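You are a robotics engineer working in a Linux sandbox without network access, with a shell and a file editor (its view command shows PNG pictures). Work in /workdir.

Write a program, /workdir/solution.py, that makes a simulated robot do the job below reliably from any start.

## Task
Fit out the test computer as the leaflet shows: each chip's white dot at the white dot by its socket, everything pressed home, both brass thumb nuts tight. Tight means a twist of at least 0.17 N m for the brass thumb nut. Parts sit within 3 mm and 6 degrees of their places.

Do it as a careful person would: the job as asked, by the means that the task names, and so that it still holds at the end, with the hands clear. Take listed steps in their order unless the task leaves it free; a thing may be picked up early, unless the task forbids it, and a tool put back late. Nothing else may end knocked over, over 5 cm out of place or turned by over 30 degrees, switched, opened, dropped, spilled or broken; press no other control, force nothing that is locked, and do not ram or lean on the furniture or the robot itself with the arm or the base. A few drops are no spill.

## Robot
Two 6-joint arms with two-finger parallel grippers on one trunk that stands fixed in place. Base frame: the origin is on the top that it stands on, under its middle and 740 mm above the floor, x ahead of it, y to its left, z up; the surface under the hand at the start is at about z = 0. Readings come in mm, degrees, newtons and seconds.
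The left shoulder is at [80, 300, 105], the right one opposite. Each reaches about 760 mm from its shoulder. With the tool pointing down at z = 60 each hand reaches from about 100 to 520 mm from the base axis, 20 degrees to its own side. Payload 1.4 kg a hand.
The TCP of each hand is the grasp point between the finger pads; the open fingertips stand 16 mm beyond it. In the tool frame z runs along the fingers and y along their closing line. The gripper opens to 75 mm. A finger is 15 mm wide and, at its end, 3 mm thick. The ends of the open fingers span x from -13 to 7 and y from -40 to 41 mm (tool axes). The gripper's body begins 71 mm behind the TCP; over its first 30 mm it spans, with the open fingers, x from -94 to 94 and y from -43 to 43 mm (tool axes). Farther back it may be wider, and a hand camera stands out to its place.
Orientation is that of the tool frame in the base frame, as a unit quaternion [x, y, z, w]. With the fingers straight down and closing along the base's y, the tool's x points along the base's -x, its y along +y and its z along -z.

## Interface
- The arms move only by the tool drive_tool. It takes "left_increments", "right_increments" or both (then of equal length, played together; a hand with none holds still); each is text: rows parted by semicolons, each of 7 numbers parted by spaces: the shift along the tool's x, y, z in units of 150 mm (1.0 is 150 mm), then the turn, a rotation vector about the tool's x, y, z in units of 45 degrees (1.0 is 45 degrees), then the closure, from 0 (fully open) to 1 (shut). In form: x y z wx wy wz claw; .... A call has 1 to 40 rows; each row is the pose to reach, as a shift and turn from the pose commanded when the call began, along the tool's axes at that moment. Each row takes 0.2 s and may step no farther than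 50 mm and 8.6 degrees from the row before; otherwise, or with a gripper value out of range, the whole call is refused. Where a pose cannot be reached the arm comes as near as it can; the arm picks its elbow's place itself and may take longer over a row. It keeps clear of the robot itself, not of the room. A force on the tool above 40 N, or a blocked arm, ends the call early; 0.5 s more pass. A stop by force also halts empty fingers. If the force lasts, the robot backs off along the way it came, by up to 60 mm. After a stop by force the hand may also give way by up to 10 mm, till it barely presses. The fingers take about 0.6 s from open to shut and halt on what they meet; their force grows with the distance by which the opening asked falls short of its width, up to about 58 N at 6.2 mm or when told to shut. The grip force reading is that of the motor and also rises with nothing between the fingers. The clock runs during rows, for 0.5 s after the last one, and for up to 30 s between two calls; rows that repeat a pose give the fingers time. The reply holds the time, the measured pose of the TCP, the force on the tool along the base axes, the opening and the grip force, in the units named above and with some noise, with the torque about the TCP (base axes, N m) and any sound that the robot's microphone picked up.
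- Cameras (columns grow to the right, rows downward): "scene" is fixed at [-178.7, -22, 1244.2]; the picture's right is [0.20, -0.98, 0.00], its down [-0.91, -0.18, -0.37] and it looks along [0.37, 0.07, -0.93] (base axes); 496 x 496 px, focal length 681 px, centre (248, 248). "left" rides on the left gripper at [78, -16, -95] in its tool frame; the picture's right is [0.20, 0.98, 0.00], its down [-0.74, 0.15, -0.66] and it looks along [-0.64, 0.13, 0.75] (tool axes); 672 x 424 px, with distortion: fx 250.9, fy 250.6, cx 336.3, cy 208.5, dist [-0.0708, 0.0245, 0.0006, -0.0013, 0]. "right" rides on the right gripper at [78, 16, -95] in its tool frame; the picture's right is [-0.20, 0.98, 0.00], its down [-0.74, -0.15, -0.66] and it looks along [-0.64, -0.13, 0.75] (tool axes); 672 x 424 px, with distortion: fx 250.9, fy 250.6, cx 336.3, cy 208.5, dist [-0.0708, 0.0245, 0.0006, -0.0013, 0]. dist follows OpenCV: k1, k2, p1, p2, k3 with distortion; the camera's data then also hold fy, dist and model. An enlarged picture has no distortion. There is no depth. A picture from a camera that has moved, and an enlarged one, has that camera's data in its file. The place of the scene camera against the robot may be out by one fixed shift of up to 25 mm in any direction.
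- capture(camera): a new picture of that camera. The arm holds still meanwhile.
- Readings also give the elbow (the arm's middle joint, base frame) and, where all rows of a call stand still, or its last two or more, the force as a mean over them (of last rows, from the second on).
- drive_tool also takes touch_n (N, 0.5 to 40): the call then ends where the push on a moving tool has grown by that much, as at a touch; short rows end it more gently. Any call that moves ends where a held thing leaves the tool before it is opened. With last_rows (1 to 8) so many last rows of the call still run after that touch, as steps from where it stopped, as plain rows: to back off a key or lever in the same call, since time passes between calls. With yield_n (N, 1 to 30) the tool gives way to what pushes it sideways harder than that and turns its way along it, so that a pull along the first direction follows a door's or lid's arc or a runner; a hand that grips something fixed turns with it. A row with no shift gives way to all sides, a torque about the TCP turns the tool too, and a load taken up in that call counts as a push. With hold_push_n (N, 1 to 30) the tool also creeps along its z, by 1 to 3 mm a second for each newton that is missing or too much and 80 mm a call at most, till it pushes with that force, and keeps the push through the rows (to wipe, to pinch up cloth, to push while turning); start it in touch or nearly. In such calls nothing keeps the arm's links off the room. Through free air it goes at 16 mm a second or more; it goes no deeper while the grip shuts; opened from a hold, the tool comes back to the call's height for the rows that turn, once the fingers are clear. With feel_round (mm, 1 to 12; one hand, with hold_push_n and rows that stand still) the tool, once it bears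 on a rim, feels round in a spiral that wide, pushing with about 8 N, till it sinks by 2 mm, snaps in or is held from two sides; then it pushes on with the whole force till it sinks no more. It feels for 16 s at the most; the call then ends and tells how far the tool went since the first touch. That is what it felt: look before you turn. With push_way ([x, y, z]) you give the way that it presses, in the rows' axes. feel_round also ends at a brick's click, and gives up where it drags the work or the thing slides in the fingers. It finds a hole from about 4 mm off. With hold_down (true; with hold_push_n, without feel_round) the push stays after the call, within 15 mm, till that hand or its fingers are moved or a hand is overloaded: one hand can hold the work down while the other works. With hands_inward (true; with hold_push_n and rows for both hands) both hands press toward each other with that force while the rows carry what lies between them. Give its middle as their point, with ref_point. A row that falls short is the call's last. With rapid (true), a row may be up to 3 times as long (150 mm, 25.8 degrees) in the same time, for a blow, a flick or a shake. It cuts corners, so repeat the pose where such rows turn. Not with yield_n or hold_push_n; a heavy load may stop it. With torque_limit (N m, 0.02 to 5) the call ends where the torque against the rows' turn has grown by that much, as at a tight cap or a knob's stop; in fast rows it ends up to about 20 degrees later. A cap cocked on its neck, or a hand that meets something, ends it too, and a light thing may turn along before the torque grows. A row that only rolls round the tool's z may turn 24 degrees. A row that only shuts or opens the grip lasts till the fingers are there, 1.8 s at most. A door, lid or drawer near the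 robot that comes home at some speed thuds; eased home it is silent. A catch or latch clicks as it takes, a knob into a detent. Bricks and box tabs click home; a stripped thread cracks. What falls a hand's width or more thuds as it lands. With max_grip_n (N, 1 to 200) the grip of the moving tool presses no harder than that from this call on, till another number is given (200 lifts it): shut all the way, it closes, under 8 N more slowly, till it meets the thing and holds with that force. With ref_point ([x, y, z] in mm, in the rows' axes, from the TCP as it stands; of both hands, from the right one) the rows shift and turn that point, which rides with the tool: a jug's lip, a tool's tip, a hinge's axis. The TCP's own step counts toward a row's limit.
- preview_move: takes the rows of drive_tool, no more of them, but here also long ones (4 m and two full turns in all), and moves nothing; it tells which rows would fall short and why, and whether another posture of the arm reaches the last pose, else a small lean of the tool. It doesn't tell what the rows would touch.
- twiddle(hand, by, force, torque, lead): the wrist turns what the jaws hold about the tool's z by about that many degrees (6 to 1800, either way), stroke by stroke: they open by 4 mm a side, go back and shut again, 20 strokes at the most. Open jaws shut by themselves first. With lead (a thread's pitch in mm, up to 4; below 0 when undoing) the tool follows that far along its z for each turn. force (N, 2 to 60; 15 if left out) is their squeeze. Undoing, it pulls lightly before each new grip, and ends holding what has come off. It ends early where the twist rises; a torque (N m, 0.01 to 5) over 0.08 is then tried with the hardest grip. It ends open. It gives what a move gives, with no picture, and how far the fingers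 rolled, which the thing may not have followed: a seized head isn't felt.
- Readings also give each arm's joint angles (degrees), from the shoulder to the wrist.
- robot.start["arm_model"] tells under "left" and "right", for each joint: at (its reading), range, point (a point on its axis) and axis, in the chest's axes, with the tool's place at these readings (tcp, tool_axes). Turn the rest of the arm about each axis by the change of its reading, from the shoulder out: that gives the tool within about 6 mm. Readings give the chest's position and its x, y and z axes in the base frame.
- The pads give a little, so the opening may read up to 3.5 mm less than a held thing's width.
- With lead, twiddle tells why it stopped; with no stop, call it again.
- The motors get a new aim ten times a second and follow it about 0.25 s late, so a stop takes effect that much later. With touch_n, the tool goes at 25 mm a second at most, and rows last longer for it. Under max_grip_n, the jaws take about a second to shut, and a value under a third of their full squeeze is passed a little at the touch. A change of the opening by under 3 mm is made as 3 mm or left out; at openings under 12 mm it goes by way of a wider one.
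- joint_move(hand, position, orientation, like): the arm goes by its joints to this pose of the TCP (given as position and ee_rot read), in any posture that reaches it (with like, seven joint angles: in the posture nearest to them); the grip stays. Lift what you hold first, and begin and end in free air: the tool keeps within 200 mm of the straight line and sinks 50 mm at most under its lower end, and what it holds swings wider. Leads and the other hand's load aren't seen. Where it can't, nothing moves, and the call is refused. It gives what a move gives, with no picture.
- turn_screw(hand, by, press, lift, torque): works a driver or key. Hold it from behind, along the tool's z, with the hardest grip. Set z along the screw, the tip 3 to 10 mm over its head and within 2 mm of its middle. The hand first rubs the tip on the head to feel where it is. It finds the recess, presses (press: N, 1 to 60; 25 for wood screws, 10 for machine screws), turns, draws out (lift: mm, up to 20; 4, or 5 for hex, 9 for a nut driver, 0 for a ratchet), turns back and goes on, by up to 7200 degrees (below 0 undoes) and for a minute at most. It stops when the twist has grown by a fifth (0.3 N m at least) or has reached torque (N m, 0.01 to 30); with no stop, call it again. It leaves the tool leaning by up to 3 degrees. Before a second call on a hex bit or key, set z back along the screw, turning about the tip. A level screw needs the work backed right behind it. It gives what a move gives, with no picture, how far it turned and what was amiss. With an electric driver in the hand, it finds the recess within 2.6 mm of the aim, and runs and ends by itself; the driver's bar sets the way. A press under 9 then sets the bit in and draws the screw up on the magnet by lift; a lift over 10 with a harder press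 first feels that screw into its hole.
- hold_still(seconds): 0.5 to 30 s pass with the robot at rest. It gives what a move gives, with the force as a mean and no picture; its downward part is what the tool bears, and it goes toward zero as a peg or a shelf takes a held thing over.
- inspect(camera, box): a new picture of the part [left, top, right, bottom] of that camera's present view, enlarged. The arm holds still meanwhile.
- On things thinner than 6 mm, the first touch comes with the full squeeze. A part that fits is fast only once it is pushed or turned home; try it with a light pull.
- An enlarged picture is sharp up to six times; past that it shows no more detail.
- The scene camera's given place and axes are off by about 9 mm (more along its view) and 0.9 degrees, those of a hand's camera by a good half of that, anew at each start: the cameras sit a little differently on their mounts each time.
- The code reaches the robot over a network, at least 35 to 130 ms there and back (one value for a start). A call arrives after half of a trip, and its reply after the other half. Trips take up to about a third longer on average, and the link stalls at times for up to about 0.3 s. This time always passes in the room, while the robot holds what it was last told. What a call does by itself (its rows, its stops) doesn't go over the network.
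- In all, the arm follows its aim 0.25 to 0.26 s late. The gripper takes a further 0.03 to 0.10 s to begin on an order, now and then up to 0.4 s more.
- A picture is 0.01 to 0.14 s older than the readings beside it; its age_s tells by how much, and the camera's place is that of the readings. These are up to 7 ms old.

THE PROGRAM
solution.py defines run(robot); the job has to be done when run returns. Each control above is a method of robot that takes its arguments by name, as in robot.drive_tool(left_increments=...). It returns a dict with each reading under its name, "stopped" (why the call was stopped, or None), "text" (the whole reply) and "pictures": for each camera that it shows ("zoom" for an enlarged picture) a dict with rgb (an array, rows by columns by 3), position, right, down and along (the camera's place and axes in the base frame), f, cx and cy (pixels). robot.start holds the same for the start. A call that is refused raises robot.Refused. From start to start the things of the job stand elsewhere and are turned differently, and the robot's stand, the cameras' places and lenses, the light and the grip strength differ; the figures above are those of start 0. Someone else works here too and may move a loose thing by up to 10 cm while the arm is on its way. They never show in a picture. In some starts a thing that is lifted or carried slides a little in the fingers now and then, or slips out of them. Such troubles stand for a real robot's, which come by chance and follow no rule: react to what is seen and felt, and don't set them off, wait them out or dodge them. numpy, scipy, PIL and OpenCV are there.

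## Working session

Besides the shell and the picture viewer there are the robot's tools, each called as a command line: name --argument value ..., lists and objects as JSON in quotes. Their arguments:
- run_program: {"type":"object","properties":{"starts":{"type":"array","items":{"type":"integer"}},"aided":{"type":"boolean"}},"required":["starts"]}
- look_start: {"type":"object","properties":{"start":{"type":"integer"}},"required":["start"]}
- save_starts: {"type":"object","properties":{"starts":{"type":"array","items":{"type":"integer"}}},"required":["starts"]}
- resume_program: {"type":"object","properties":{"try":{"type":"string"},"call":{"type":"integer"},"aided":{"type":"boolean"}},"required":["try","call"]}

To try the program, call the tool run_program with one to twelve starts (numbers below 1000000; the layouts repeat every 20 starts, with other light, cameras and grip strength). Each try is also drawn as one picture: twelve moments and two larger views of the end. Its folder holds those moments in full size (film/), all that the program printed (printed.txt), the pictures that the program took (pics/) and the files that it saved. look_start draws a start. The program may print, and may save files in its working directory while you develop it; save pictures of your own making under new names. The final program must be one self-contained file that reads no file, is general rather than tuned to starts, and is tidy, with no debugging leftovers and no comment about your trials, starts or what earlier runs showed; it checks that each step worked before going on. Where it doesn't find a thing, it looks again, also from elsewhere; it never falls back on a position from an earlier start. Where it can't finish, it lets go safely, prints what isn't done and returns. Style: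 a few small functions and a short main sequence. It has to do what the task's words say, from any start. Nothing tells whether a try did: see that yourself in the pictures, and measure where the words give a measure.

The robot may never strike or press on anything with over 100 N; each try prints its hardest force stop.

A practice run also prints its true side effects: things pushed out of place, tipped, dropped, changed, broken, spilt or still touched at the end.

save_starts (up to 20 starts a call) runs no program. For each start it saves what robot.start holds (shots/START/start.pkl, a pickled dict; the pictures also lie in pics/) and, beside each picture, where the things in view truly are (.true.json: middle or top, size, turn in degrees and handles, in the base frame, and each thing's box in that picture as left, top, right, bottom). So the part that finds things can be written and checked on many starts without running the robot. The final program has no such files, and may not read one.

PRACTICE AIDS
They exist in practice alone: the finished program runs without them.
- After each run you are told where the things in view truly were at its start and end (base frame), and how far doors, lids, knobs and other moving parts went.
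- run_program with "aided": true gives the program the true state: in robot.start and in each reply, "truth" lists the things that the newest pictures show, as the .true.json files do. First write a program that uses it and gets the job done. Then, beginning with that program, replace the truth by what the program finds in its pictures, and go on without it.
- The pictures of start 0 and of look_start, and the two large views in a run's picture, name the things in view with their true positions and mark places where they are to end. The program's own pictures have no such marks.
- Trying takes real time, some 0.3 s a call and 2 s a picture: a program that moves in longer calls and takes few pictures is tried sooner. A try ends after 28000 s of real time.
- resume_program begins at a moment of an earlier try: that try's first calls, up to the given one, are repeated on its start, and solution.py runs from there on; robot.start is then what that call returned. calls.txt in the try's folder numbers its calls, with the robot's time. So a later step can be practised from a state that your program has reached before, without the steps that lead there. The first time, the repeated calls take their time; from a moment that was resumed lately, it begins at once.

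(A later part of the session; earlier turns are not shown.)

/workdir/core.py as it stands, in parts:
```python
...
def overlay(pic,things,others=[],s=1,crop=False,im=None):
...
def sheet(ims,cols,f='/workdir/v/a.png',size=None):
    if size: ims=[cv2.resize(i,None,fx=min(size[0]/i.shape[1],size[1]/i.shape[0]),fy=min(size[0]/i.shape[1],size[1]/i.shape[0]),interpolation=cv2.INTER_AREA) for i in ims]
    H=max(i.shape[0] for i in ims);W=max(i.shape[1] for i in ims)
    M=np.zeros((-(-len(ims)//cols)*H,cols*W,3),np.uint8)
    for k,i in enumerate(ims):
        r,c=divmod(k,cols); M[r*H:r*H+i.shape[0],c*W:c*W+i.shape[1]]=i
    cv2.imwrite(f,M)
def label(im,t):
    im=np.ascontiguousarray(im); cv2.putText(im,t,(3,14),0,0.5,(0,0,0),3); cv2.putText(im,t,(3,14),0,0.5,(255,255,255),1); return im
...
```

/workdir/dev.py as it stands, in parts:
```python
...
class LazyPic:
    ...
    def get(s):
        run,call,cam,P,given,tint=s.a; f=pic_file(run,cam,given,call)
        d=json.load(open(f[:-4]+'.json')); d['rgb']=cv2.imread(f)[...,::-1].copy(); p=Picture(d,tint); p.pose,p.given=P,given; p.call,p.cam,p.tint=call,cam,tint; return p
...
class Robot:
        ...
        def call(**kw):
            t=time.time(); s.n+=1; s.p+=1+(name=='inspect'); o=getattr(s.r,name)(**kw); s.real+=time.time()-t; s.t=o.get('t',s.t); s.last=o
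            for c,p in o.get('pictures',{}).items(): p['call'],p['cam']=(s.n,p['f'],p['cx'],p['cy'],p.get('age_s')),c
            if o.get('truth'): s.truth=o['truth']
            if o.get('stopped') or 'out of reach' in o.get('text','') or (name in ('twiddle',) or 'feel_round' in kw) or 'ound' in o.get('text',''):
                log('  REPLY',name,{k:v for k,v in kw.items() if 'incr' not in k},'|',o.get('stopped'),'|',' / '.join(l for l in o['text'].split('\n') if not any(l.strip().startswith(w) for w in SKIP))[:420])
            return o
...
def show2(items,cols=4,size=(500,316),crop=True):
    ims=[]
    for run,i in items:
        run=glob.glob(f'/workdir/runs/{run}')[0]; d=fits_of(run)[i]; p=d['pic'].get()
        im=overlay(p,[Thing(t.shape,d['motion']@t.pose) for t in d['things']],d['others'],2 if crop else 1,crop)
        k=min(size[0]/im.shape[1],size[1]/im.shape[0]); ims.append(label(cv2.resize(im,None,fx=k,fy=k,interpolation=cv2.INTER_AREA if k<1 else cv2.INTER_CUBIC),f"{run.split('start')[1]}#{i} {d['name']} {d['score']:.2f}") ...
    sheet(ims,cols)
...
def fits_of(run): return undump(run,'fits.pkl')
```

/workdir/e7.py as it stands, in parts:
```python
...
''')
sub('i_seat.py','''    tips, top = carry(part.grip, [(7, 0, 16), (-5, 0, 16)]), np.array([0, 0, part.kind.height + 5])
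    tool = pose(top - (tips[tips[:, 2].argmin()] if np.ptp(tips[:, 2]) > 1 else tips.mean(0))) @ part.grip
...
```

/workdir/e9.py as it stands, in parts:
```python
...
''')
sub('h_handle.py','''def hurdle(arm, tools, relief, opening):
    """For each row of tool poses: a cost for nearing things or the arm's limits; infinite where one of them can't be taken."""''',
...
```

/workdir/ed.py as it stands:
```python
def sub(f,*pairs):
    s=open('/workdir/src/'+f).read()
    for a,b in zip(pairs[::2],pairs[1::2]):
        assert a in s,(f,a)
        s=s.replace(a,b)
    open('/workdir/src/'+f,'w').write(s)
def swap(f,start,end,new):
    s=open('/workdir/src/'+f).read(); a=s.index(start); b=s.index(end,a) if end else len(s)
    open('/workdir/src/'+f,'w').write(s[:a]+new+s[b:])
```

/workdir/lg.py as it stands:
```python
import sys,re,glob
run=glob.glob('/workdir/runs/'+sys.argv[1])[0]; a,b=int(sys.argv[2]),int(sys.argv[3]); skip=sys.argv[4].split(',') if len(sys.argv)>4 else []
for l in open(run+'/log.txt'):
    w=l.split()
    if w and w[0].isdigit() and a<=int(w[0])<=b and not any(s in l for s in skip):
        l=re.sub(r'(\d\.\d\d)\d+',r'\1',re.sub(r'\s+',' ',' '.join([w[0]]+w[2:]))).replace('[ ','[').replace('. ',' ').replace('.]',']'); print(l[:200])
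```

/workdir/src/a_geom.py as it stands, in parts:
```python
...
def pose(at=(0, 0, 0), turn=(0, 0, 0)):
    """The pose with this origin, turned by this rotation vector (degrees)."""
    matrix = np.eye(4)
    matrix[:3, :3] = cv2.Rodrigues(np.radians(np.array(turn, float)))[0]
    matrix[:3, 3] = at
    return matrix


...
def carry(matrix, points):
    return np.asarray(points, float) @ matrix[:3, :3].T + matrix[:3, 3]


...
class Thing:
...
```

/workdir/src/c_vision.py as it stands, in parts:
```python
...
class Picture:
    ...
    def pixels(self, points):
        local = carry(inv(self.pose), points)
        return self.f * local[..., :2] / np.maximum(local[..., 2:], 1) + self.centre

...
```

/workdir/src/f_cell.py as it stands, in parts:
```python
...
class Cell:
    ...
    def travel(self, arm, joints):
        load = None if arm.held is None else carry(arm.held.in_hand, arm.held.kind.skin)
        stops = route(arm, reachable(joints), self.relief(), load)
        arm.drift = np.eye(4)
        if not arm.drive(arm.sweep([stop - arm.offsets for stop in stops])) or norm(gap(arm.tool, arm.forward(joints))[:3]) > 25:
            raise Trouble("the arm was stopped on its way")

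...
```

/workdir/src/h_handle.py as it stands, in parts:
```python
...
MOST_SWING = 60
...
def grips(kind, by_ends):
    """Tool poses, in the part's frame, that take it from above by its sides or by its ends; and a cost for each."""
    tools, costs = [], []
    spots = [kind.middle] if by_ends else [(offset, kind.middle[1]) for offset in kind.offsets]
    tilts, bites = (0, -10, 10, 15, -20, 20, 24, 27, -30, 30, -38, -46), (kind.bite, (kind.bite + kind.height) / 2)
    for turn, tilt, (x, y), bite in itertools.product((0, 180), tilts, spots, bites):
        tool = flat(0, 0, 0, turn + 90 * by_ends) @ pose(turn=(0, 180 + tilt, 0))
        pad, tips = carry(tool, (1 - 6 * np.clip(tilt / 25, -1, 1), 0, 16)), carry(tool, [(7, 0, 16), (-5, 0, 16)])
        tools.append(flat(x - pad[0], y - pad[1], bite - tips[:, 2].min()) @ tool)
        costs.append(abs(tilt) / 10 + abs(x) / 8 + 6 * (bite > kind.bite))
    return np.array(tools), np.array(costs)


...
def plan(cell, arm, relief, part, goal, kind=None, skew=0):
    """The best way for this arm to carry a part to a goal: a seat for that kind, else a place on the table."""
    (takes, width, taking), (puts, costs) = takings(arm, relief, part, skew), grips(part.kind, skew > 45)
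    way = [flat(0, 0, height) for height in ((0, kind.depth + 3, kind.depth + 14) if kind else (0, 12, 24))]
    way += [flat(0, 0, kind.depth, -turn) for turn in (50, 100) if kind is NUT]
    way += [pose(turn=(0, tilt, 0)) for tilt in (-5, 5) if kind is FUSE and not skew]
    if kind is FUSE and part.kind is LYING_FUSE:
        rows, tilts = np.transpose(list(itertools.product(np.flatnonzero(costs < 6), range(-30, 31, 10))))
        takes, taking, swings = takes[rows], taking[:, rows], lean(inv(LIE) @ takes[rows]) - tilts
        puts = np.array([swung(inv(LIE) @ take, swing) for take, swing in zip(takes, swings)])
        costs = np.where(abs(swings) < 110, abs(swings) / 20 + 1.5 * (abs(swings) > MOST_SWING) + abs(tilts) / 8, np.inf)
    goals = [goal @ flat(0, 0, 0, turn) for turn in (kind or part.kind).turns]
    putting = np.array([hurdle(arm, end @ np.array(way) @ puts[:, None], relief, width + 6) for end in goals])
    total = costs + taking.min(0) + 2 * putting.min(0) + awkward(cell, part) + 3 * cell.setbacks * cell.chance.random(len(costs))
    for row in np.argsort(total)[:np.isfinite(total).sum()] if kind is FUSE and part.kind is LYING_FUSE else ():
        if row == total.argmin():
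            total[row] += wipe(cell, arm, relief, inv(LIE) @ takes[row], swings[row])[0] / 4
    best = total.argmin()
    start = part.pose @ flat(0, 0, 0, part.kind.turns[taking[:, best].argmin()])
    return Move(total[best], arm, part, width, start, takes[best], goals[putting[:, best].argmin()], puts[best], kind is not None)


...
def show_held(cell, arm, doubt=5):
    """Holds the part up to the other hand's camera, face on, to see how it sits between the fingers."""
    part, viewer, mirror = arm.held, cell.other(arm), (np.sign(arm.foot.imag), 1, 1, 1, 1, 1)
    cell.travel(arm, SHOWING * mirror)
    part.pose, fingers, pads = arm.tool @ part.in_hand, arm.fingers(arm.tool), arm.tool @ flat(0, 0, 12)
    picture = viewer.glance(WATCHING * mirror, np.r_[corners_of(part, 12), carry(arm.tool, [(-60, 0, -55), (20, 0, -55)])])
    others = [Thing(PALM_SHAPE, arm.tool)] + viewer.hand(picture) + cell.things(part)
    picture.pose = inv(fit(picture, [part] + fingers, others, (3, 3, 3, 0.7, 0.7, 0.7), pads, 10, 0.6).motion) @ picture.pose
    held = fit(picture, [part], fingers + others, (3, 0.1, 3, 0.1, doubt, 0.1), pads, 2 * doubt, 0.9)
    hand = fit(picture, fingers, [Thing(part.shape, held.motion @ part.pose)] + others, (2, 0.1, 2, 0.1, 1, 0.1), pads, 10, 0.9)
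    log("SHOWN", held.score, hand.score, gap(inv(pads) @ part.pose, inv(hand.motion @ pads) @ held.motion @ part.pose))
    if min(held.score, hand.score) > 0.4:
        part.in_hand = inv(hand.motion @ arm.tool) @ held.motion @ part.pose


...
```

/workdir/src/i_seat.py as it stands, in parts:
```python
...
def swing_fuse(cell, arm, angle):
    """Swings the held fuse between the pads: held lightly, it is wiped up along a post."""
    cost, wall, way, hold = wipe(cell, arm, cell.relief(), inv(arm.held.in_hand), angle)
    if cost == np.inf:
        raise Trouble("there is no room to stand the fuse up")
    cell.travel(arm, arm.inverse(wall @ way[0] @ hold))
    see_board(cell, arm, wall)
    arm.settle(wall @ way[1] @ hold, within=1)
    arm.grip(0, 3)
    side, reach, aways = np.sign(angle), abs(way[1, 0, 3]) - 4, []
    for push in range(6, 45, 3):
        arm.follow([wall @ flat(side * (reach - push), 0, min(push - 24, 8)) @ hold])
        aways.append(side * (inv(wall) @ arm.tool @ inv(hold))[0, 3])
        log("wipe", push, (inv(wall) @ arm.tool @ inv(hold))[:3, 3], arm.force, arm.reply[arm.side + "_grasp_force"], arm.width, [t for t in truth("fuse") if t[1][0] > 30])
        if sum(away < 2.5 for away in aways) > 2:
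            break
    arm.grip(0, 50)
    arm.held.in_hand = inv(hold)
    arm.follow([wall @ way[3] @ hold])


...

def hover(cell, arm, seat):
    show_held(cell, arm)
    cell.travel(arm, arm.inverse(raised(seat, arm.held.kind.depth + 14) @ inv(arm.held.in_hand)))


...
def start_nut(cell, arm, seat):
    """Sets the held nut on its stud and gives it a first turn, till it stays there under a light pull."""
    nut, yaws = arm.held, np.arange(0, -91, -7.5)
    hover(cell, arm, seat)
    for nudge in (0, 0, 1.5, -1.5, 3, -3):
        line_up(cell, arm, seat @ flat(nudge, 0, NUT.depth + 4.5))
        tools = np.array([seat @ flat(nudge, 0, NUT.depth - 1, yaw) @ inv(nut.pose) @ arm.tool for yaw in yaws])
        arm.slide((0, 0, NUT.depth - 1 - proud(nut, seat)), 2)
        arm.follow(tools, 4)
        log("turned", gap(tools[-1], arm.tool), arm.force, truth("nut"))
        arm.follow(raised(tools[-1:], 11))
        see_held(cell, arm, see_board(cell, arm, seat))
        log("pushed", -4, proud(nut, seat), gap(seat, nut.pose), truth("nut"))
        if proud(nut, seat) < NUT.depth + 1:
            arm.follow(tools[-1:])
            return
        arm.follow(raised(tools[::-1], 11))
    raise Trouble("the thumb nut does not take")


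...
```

```bash
cd /workdir && python lg.py 063_start28 293 322 xx | cut -c1-260; echo ......; python lg.py 063_start28 322 392 candidate,find_loose,fit_loose,fit_holder,search,find_stock | cut -c1-240 | tail -50; python lg.py 063_start24 200 212 xx | cut -c1-200
```

```text
293 fit#211 sight BOARD 0.87 n=520 [0.5 2 -0.4 0.1 -0.2 0.1] 0.2s
293 fit#212 see_seated clock chip 0.98 n=212 [0.2 0.1 -0.2 0.8 -0.8 -0.1] 0.0s
293 seen at seat 0.98 0.04 [0.15 0.09 -0.16 0.76 -0.82 -0.13]
293 CHECKPOINT
293 STEP 5 fuse
293 MOVE fuse left True grip 9.63 [345.39 574.51 0.04 -0.27 0.12 -48.88] [-94.88 -363.54] tilt 26.99 [2.81 0 16.83]
296 fit#213 sight fuse 0.79 n=155 [0.3 2 -1.6 -0.2 -0.1 0 ] 0.3s
298 fit#214 sight fuse 0.60 n=156 [-0.1 -0.2 1 0.1 0.1 0 ] 0.2s
301 fit#215 sight fuse 0.59 n=156 [0.2 0.4 0.6 0.1 0.1 0.1] 0.2s
302 gripped [0.92 0 -2.73 -0 0.35 0 ] 17.8
303 held [-22 4 -0] tilt 89 est 1 w 17.8 F [-0.8 0.9 -1.9]
304 held [-9 8 0] tilt 131 est 130 w 17.8 F [3.4 -2.6 4.2]
307 fit#216 show_held fuse 0.61 n=140 [-0.1 -1.8 -2.7 0.2 0.1 0.2] 0.5s
307 fit#217 show_held fuse 0.55 n=22 [-2.8 2.5 0.2 -0.6 -0.7 -0 ] 0.2s
307 fit#218 show_held FINGERS 0.88 n=62 [-0 0 0.1 0 0 -0 ] 0.5s
307 SHOWN 0.55 0.88 [3.53 0 -1.14 0.02 -0.95 -0.01]
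307 stood -105.49 -10.00 [([323.0, 65.0, 186.0], [178.0, 194.0], -130.0, 131)]
308 held [-13 8 -1] tilt 61 est 60 w 17.8 F [0.6 0.2 1.3]
309 fit#219 sight BOARD 0.63 n=343 [-0.6 0.1 1.1 -0.3 -0.2 -0.1] 0.9s
310 held [-13 9 -1] tilt 61 est 60 w 17.8 F [0.3 0.6 0.3]
311 held [-13 7 -0] tilt 61 est 60 w 18.5 F [0.2 0.1 0.2]
312 held [-14 5 -1] tilt 60 est 60 w 18.9 F [-0.4 -3.6 -0.8]
312 wipe 6 [-11.46 1.57 -19.76] [-0.4 -3.6 -0.8] 5.3 18.9 [([413.0, 272.0, 50.0], [43.0, 58.0], 29.0, 60)]
313 held [-13 4 -2] tilt 48 est 60 w 18.9 F [1.9 -2.6 -1.9]
313 wipe 9 [-9.22 1.75 -16.96] [1.9 -2.6 -1.9] 4.8 18.9 [([413.0, 273.0, 52.0], [44.0, 61.0], 29.0, 48)]
314 held [-13 4 -2] tilt 34 est 59 w 18.9 F [1.7 -0.6 -1 ]
314 wipe 12 [-6.7 0.92 -13.14] [1.7 -0.6 -1 ] 5.0 18.9 [([412.0, 275.0, 56.0], [46.0, 65.0], 29.0, 34)]
315 held [-12 2 -2] tilt 19 est 59 w 18.5 F [1.5 -2.8 -1.7]
315 wipe 15 [-2.61 1.52 -10.61] [1.5 -2.8 -1.7] 4.1 18.5 [([411.0, 277.0, 58.0], [48.0, 68.0], 29.0, 19)]
316 held [-12 1 -3] tilt 8 est 60 w 18.5 F [1.5 -2.3 -1.7]
316 wipe 18 [-0.82 1.82 -7.97] [1.5 -2.3 -1.7] 4.8 18.5 [([410.0, 277.0, 60.0], [50.0, 70.0], 29.0, 8)]
317 held [-10 -1 -3] tilt 1 est 60 w 18.5 F [1.8 -3.9 -1.1]
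317 wipe 21 [1.31 2.3 -5.44] [1.8 -3.9 -1.1] 4.4 18.5 [([410.0, 277.0, 62.0], [53.0, 72.0], 28.0, 1)]
318 REPLY drive_tool {} | stopped in row 4 (left hand): the held thing left the tool; the commanded pose is now the measured one | left joints allow a turn about the tool's z of: [220.0, -20.0]
318 TROUBLE Lost('the fuse is not where it was')
321 LOOKOUT left [-40 0 90 83 70 100]
322 fit#220 search BOARD 0.76 n=549 [2.2 0.6 -0.7 0.1 -0.2 0.2] 0.1s
......
324 LOOKOUT left [40 0 90 83 110 -100]
326 score fuse [np.float64(0.2), np.float64(0.2)] [475.45 234.68 0.79 6.03 -9.45 -116.95]
327 LOOKOUT left [20 0 90 83 70 50]
330 score fuse [np.float64(0.27), np.float64(0.45)] [473.01 230.35 8.24 -20.63 25.6 126.28]
331 LOOKOUT left [-40 0 90 83 90 0]
334 LOOKOUT left [20 25 60 83 90 0]
337 score fuse [np.float64(0.2), np.float64(0.24)] [470.23 235.97 4.3 21.49 16.9 74 ]
338 LOOKOUT left [40 -15 120 83 70 50]
340 LOOKOUT left [-20 0 90 83 110 -100]
343 LOOKOUT left [60 0 90 83 110 -100]
346 LOOKOUT left [40 0 90 83 70 100]
349 LOOKOUT left [-40 0 90 83 70 50]
352 LOOKOUT left [60 -15 120 83 70 50]
354 LOOKOUT left [40 0 90 83 110 -50]
356 score fuse [np.float64(0.24), np.float64(0.16)] [475.44 233.5 6.91 0.32 -8.93 -116.6 ]
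357 LOOKOUT left [-60 0 90 83 70 50]
360 LOOKOUT left [40 0 90 83 70 50]
363 LOOKOUT left [-60 0 90 83 90 0]
366 LOOKOUT left [20 0 90 83 70 100]
369 score fuse [np.float64(0.45), np.float64(0.62)] [472.64 231.59 6.02 -2.09 30.21 140.86]
369 FOUND fuse loose [473.25 232.23 4.77 -2.09 30.21 140.86]
370 LOOKOUT left [20 35 60 83 90 -50]
372 score fuse [np.float64(0.35), np.float64(0.28)] [479.47 235.77 1.67 -8.32 43.92 146.16]
372 DROPPED fuse
373 score fuse [np.float64(0.34), np.float64(0.34)] [470.66 233.99 -2.86 17.54 -11.87 59.75]
374 LOOKOUT left [-60 -15 120 83 110 -50]
376 LOOKOUT left [60 0 90 60 70 100]
378 LOOKOUT left [-20 25 60 83 90 0]
380 MOVE fuse left False grip 14.98 [303.09 564.48 0.03 0.13 -0.46 -176.5 ] [-178.87 -614.1 ] tilt -30.00 [2.15 -1.64 17.66]
383 fit#267 sight fuse 0.82 n=162 [3 5.4 -1.9 -0.2 0.1 -1.3] 0.3s
385 fit#268 sight fuse 0.71 n=187 [1.2 -1 1 0.2 0.7 -0.2] 0.4s
388 fit#269 sight fuse 0.72 n=186 [-0.1 0.2 -0 0.2 0.4 0 ] 0.3s
389 gripped [-1.88 -2.14 -1.82 7.58 -0.69 12.94] 0.0
389 TROUBLE Lost('the fuse is not where it was')
392 LOOKOUT left [-20 0 90 83 110 -100]
200 held [4 3 0] tilt 0 est 2 w 15.1 F [-0.1 0.6 -0.3]
201 fit#151 stays TRAY 0.93 n=339 [-0.1 0.3 0.3 -0.1 -0 0.1] 0.1s
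202 held [2 2 1] tilt 16 est 15 w 15.1 F [-2.1 2.1 -2.5]
205 fit#152 show_held ROM 0.69 n=130 [4.2 -0.6 -1.4 -0.8 -0.5 -0.6] 0.1s
205 fit#153 show_held ROM 0.80 n=95 [0.1 -0 1.9 -4.5 -5.1 0 ] 0.5s
205 fit#154 show_held FINGERS 0.90 n=65 [-0.6 0.5 0.1 0.6 0.8 -0 ] 1.0s
205 SHOWN 0.80 0.89 [-1.55 0.01 -1.45 -0.01 -7.8 0 ]
206 held [4 2 -3] tilt 7 est 0 w 15.1 F [2.5 -2.4 0.7]
207 fit#155 sight BOARD 0.82 n=544 [-0.7 1.3 1.5 0.4 0 -0.3] 0.2s
207 fit#156 see_held ROM 0.52 n=140 [0.8 -0.2 0.1 0.1 0 -0.7] 0.1s
207 fit#157 see_held ROM 0.87 n=138 [0.8 1.5 -0.3 9.6 -0.1 -0.1] 0.7s
207 SLID 0.52 0.86
207 miss [-1.9 -0.52 -9.29 -8.92 0.02 -0.79] in hand [0 0 0 0 0 0]
208 held [2 1 -1] tilt 1 est 1 w 15.1 F [0.3 1.4 1 ]
209 held [2 1 -1] tilt 2 est 0 w 15.1 F [-0.3 2 -0.8]
210 fit#158 sight BOARD 0.85 n=595 [0.6 -0.5 -0.8 -0.3 -0.1 0.3] 0.2s
210 fit#159 see_held ROM 0.90 n=136 [-0.1 0.1 0 -0.1 -0.1 0.2] 0.0s
210 fit#160 see_held ROM 0.90 n=136 [-0.1 0.3 0.3 0 -0 0.2] 0.5s
210 miss [0.92 -0.88 0.21 -0.14 -0.04 0.23] in hand [-0.06 0.1 0.04 -0.11 -0.06 0.17]
211 held [3 1 -2] tilt 1 est 1 w 15.1 F [-0.9 1.1 -1 ]
212 fit#161 sight BOARD 0.84 n=603 [-0.1 -0.2 -0.1 -0 -0.1 -0.1] 0.2s
212 fit#162 see_held ROM 0.89 n=118 [0.3 0.4 -0.1 -0.1 -0.3 0.1] 0.0s
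212 fit#163 see_held ROM 0.92 n=136 [0.2 0.7 0.4 -0 -0.1 0.1] 0.0s
212 miss [-0.49 -0.47 0.96 -0.29 0.11 -0.15] in hand [0.25 0.35 -0.1 -0.13 -0.26 0.14]
```

```bash
cd /workdir && cat > t61.py <<'EOF'
from dev import *
import sys
pat,name=sys.argv[1],sys.argv[2]
items=[]
for run in sorted(glob.glob('/workdir/runs/'+pat)):
    F=fits_of(run); idx=[i for i,d in enumerate(F) if d['by']=='show_held' and len(d['things'])==1 and name in d['name']]
    items+=[(os.path.basename(run),i) for i in idx]
ims=[]
for run,i in items[int(sys.argv[3]) if len(sys.argv)>3 else 0:][:12]:
    r='/workdir/runs/'+run; d=fits_of(r)[i]; h=fits_of(r)[i+1]; p=d['pic'].get()
    T=[Thing(t.shape,d['motion']@t.pose) for t in d['things']]
    c=p.pixels(carry(T[0].pose,(0,0,10))); im=overlay(p,T+[Thing(t.shape,h['motion']@t.pose) for t in h['things']],d['others'][2:],2,False)
    k=p.f/norm(T[0].pose[:3,3]-p.pose[:3,3]); w=int(2*k*(28 if name in('fuse','nut') else 70)); hh=int(w*.7)
    im=cv2.getRectSubPix(im,(2*w,2*hh),(float(2*c[0]),float(2*c[1])))
    ims.append(label(cv2.resize(im,(480,336),interpolation=cv2.INTER_CUBIC),f"{run.split('start')[1]}#{i} {d['score']:.2f} n{d['count']} k{k:.1f}"))
sheet(ims,4)
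EOF
python t61.py '063_*' nut
```

```text
(no output)
```

View /workdir/v/a.png

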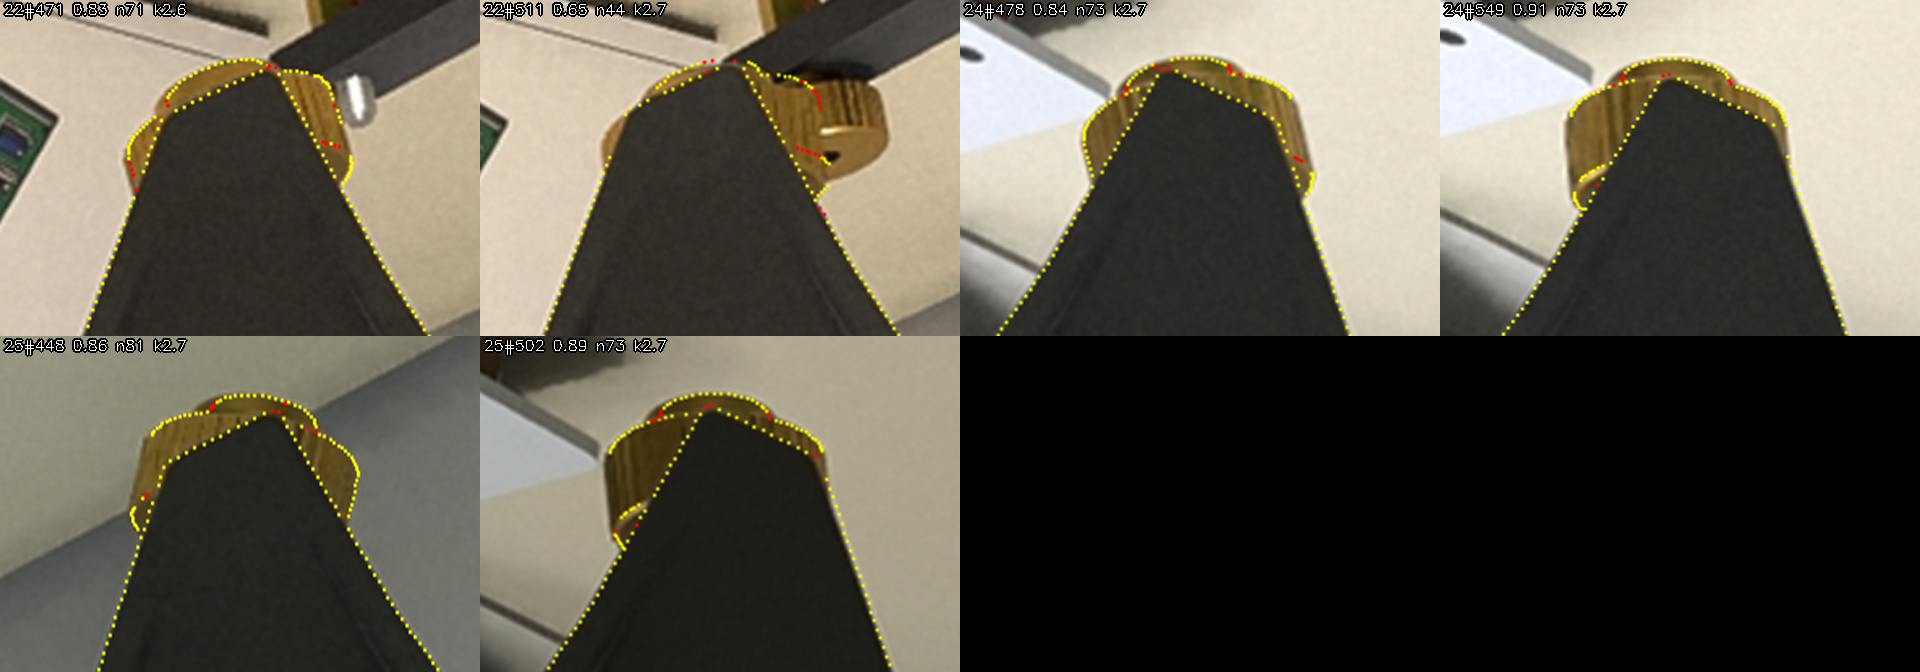

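```bash
cd /workdir && python t61.py '063_*' fuse 12 && cp v/a.png v/b.png && python -c "
from dev import *
show2([('063_start28',i) for i in (213,214,215,219,267,268,269)],4,(480,330),True)"
```

```text
(no output)
```

View /workdir/v/b.png

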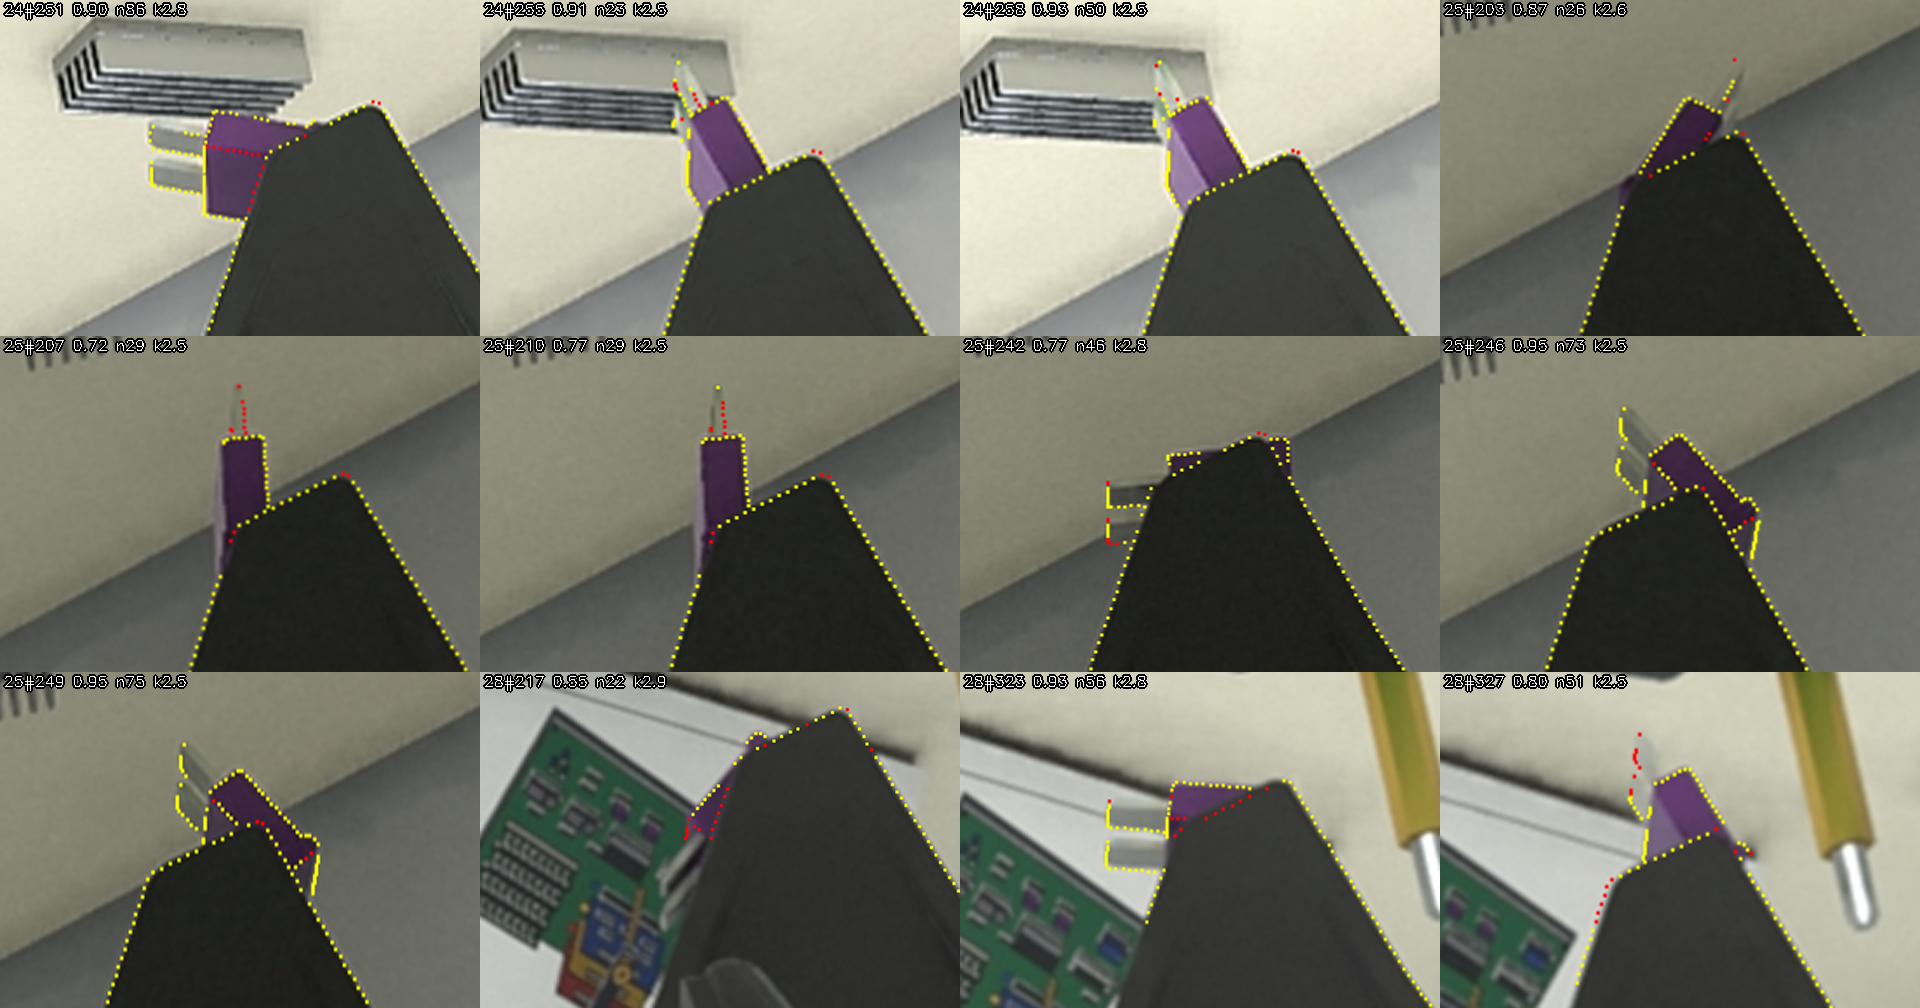

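View /workdir/v/a.png

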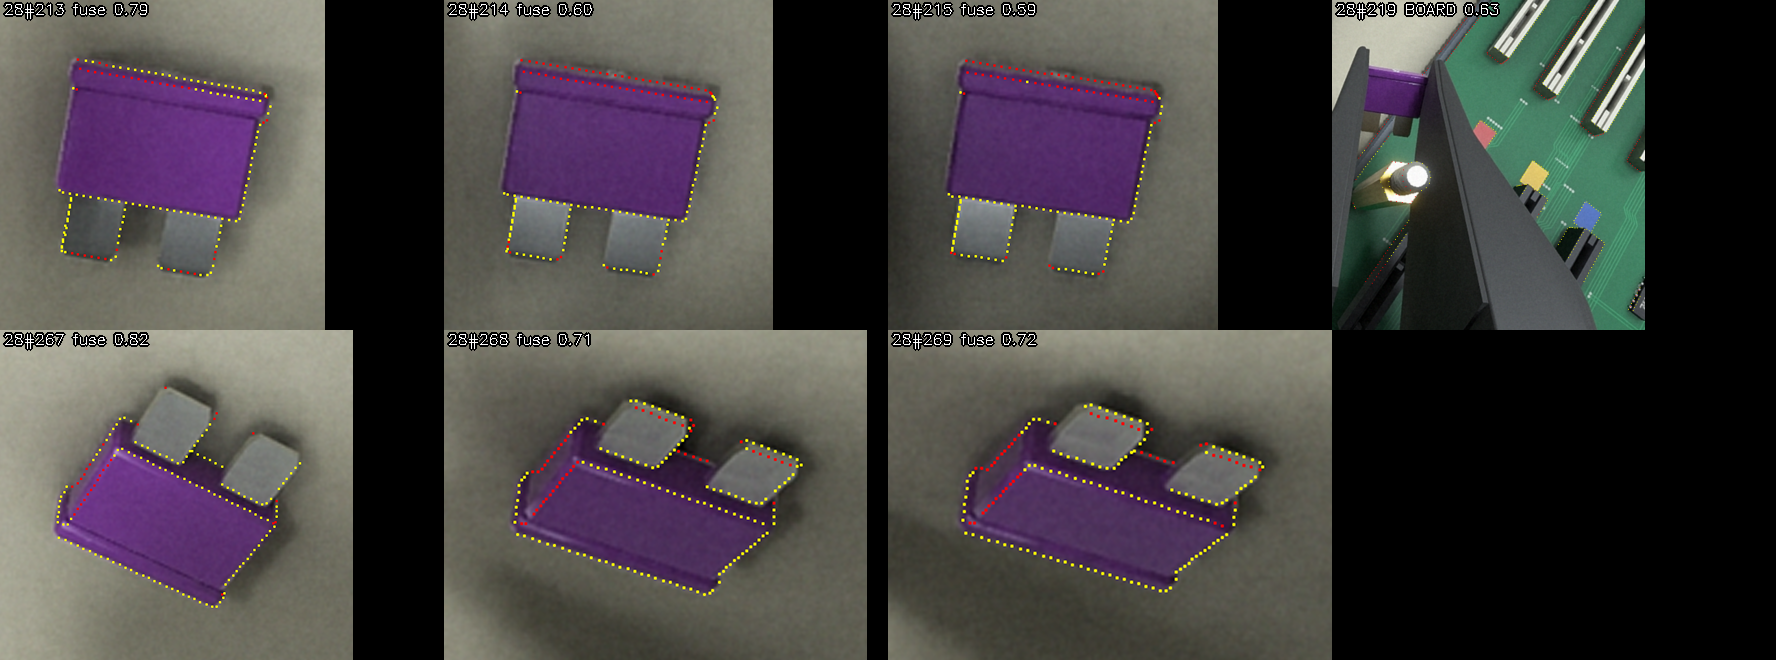

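```bash
cd /workdir && python lg.py 063_start25 324 356 candidate,find_loose,fit_holder,search,find_stock | cut -c1-220 | head -40; python - <<'EOF'
from dev import *
F=fits_of('/workdir/runs/063_start25')
idx=[i for i,d in enumerate(F) if d['pic'].call and 324<d['pic'].call[0]<336]
print(idx); show2([('063_start25',i) for i in idx[-4:]],4,(480,330),False)
EOF
```

```text
324 fit#220 sight BOARD 0.84 n=656 [0.4 0.6 -1.8 0 0.2 -0 ] 0.2s
324 fit#221 see_seated fuse 0.82 n=112 [0 -0.2 -0 2.1 -0.1 0.2] 0.0s
324 seen at seat 0.81 -0.04 [0.03 -0.16 -0.04 2.08 -0.09 0.17]
324 CHECKPOINT
324 STEP 6 fuse
324 MOVE fuse left True grip 9.85 [506.67 200.11 -0.36 1.18 0.08 172.43] [-261.46 -191.98] tilt -29.99 [1.94 -0 17.66]
327 fit#222 sight fuse 0.72 n=145 [5.7 -0 -3.6 0 0.4 0.1] 0.4s
329 fit#223 sight fuse 0.69 n=176 [0.7 -2.1 0.3 0.2 0.5 -0.3] 0.5s
333 fit#224 sight fuse 0.56 n=178 [-0 -0.1 -0 0.2 0.3 -0.1] 0.5s
334 gripped [-0.86 -0 -0.82 -0 -0.43 -0 ] 0.0
334 TROUBLE Lost('the fuse is not where it was')
337 LOOKOUT left [40 0 90 83 110 -100]
340 fit#227 fit_loose LYING_FUSE 0.56 n=109 [0.3 -1.2 -0.6 -0 -0 -1.8] 0.3s
340 fit#228 fit_loose LYING_FUSE 0.59 n=175 [2.5 0.5 -3 0.1 -0 0.2] 0.3s
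340 score fuse [np.float64(0.56), np.float64(0.59)] [457.6 203.8 -3.26 0.05 -0.05 46.16]
341 LOOKOUT left [60 25 60 83 110 -100]
343 LOOKOUT left [20 0 90 83 110 -100]
346 fit#232 fit_loose LYING_FUSE 0.46 n=127 [0.1 -1.9 -0.3 0 0.1 -1.8] 0.3s
346 fit#233 fit_loose LYING_FUSE 0.60 n=160 [0.1 1.4 3.8 0.2 -0.1 -2 ] 0.3s
346 score fuse [np.float64(0.46), np.float64(0.6)] [454.16 204.53 3.54 0.12 -0.16 43.91]
346 FOUND fuse loose [455.15 203.05 -0.21 0.12 -0.16 43.91]
347 LOOKOUT left [20 35 60 83 90 -100]
350 fit#236 fit_loose LYING_FUSE 0.57 n=158 [1.3 2.6 -1.7 -0 0 0.5] 0.2s
350 fit#237 fit_loose LYING_FUSE 0.27 n=199 [-0.9 0.9 0.7 -0 0 0.2] 0.3s
350 score fuse [np.float64(0.57), np.float64(0.27)] [456.42 205.63 -1.96 0.12 -0.14 44.44]
350 CONFIRMED fuse True [456.77 206.11 -0.21 0.12 -0.14 44.44]
350 MOVE fuse left True grip 6.30 [456.77 206.11 -0.21 0.12 -0.14 44.44] [-211.56 -197.98] tilt -20.00 [-0.02 0 17.73]
353 fit#238 sight fuse 0.61 n=152 [0.4 1.6 -2.4 0.2 0 0.2] 0.3s
355 fit#239 sight fuse 0.59 n=141 [-0 -1.2 -0.8 0.5 -0.4 -0.1] 0.3s
[222, 223, 224]
```

View /workdir/v/a.png

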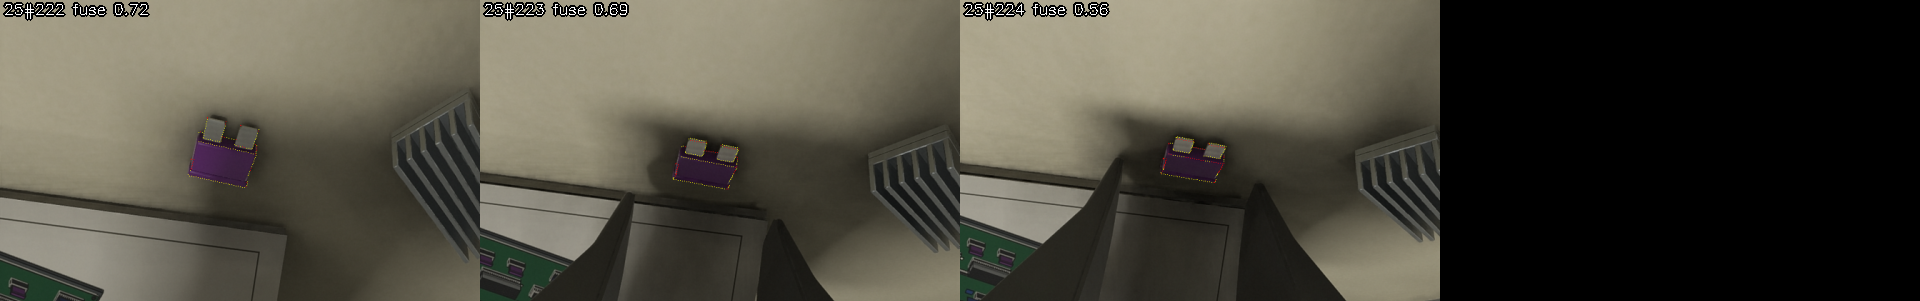

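```bash
cd /workdir && cat > e1.py <<'EOF'
from ed import *
sub('h_handle.py', "costs.append(abs(tilt) / 10 + abs(x) / 8 + 6 * (bite > kind.bite))", "costs.append(abs(tilt) / (5 if kind is LYING_FUSE else 10) + abs(x) / 8 + 6 * (bite > kind.bite))",
 "(kind.bite, (kind.bite + kind.height) / 2)\n", "(kind.bite, (kind.bite + kind.height) / 2)\n",
 "    for turn, tilt, (x, y), bite in itertools.product((0, 180), tilts, spots, bites):", "    for turn, tilt, (x, y), bite in itertools.product((0, 180), tilts, spots, bites[:1] if kind is LYING_FUSE else bites):",
 "itertools.product(np.flatnonzero(costs < 6), range(-30, 31, 10))", "itertools.product(range(len(costs)), range(-30, 31, 10))",
 "np.where(abs(swings) < 110, abs(swings) / 20 + 1.5 * (abs(swings) > MOST_SWING) + abs(tilts) / 8, np.inf)", "np.where(abs(swings) < 110, costs[rows] + abs(swings) / 40 + abs(tilts) / 8, np.inf)",
 "    cell.travel(arm, SHOWING * mirror)\n", "    cell.travel(arm, SHOWING * mirror + cell.chance.uniform(-3, 3, 6))\n")
sub('i_seat.py', "if sum(away < 2.5 for away in aways) > 2:", "if aways[-1] < 0.5 or sum(away < 2.5 for away in aways) > 2:",
 "def hover(cell, arm, seat):\n    show_held(cell, arm)\n", "def hover(cell, arm, seat):\n    if arm.held.kind not in CHIPS:\n        show_held(cell, arm)\n",
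 "    hover(cell, arm, seat)\n    for nudge in (0, 0, 1.5, -1.5, 3, -3):\n", "    for nudge in (0, 0, 1.5, -1.5, 3, -3):\n        hover(cell, arm, seat)\n")
EOF
python e1.py && python -c "import core"
```

```text
(no output)
```

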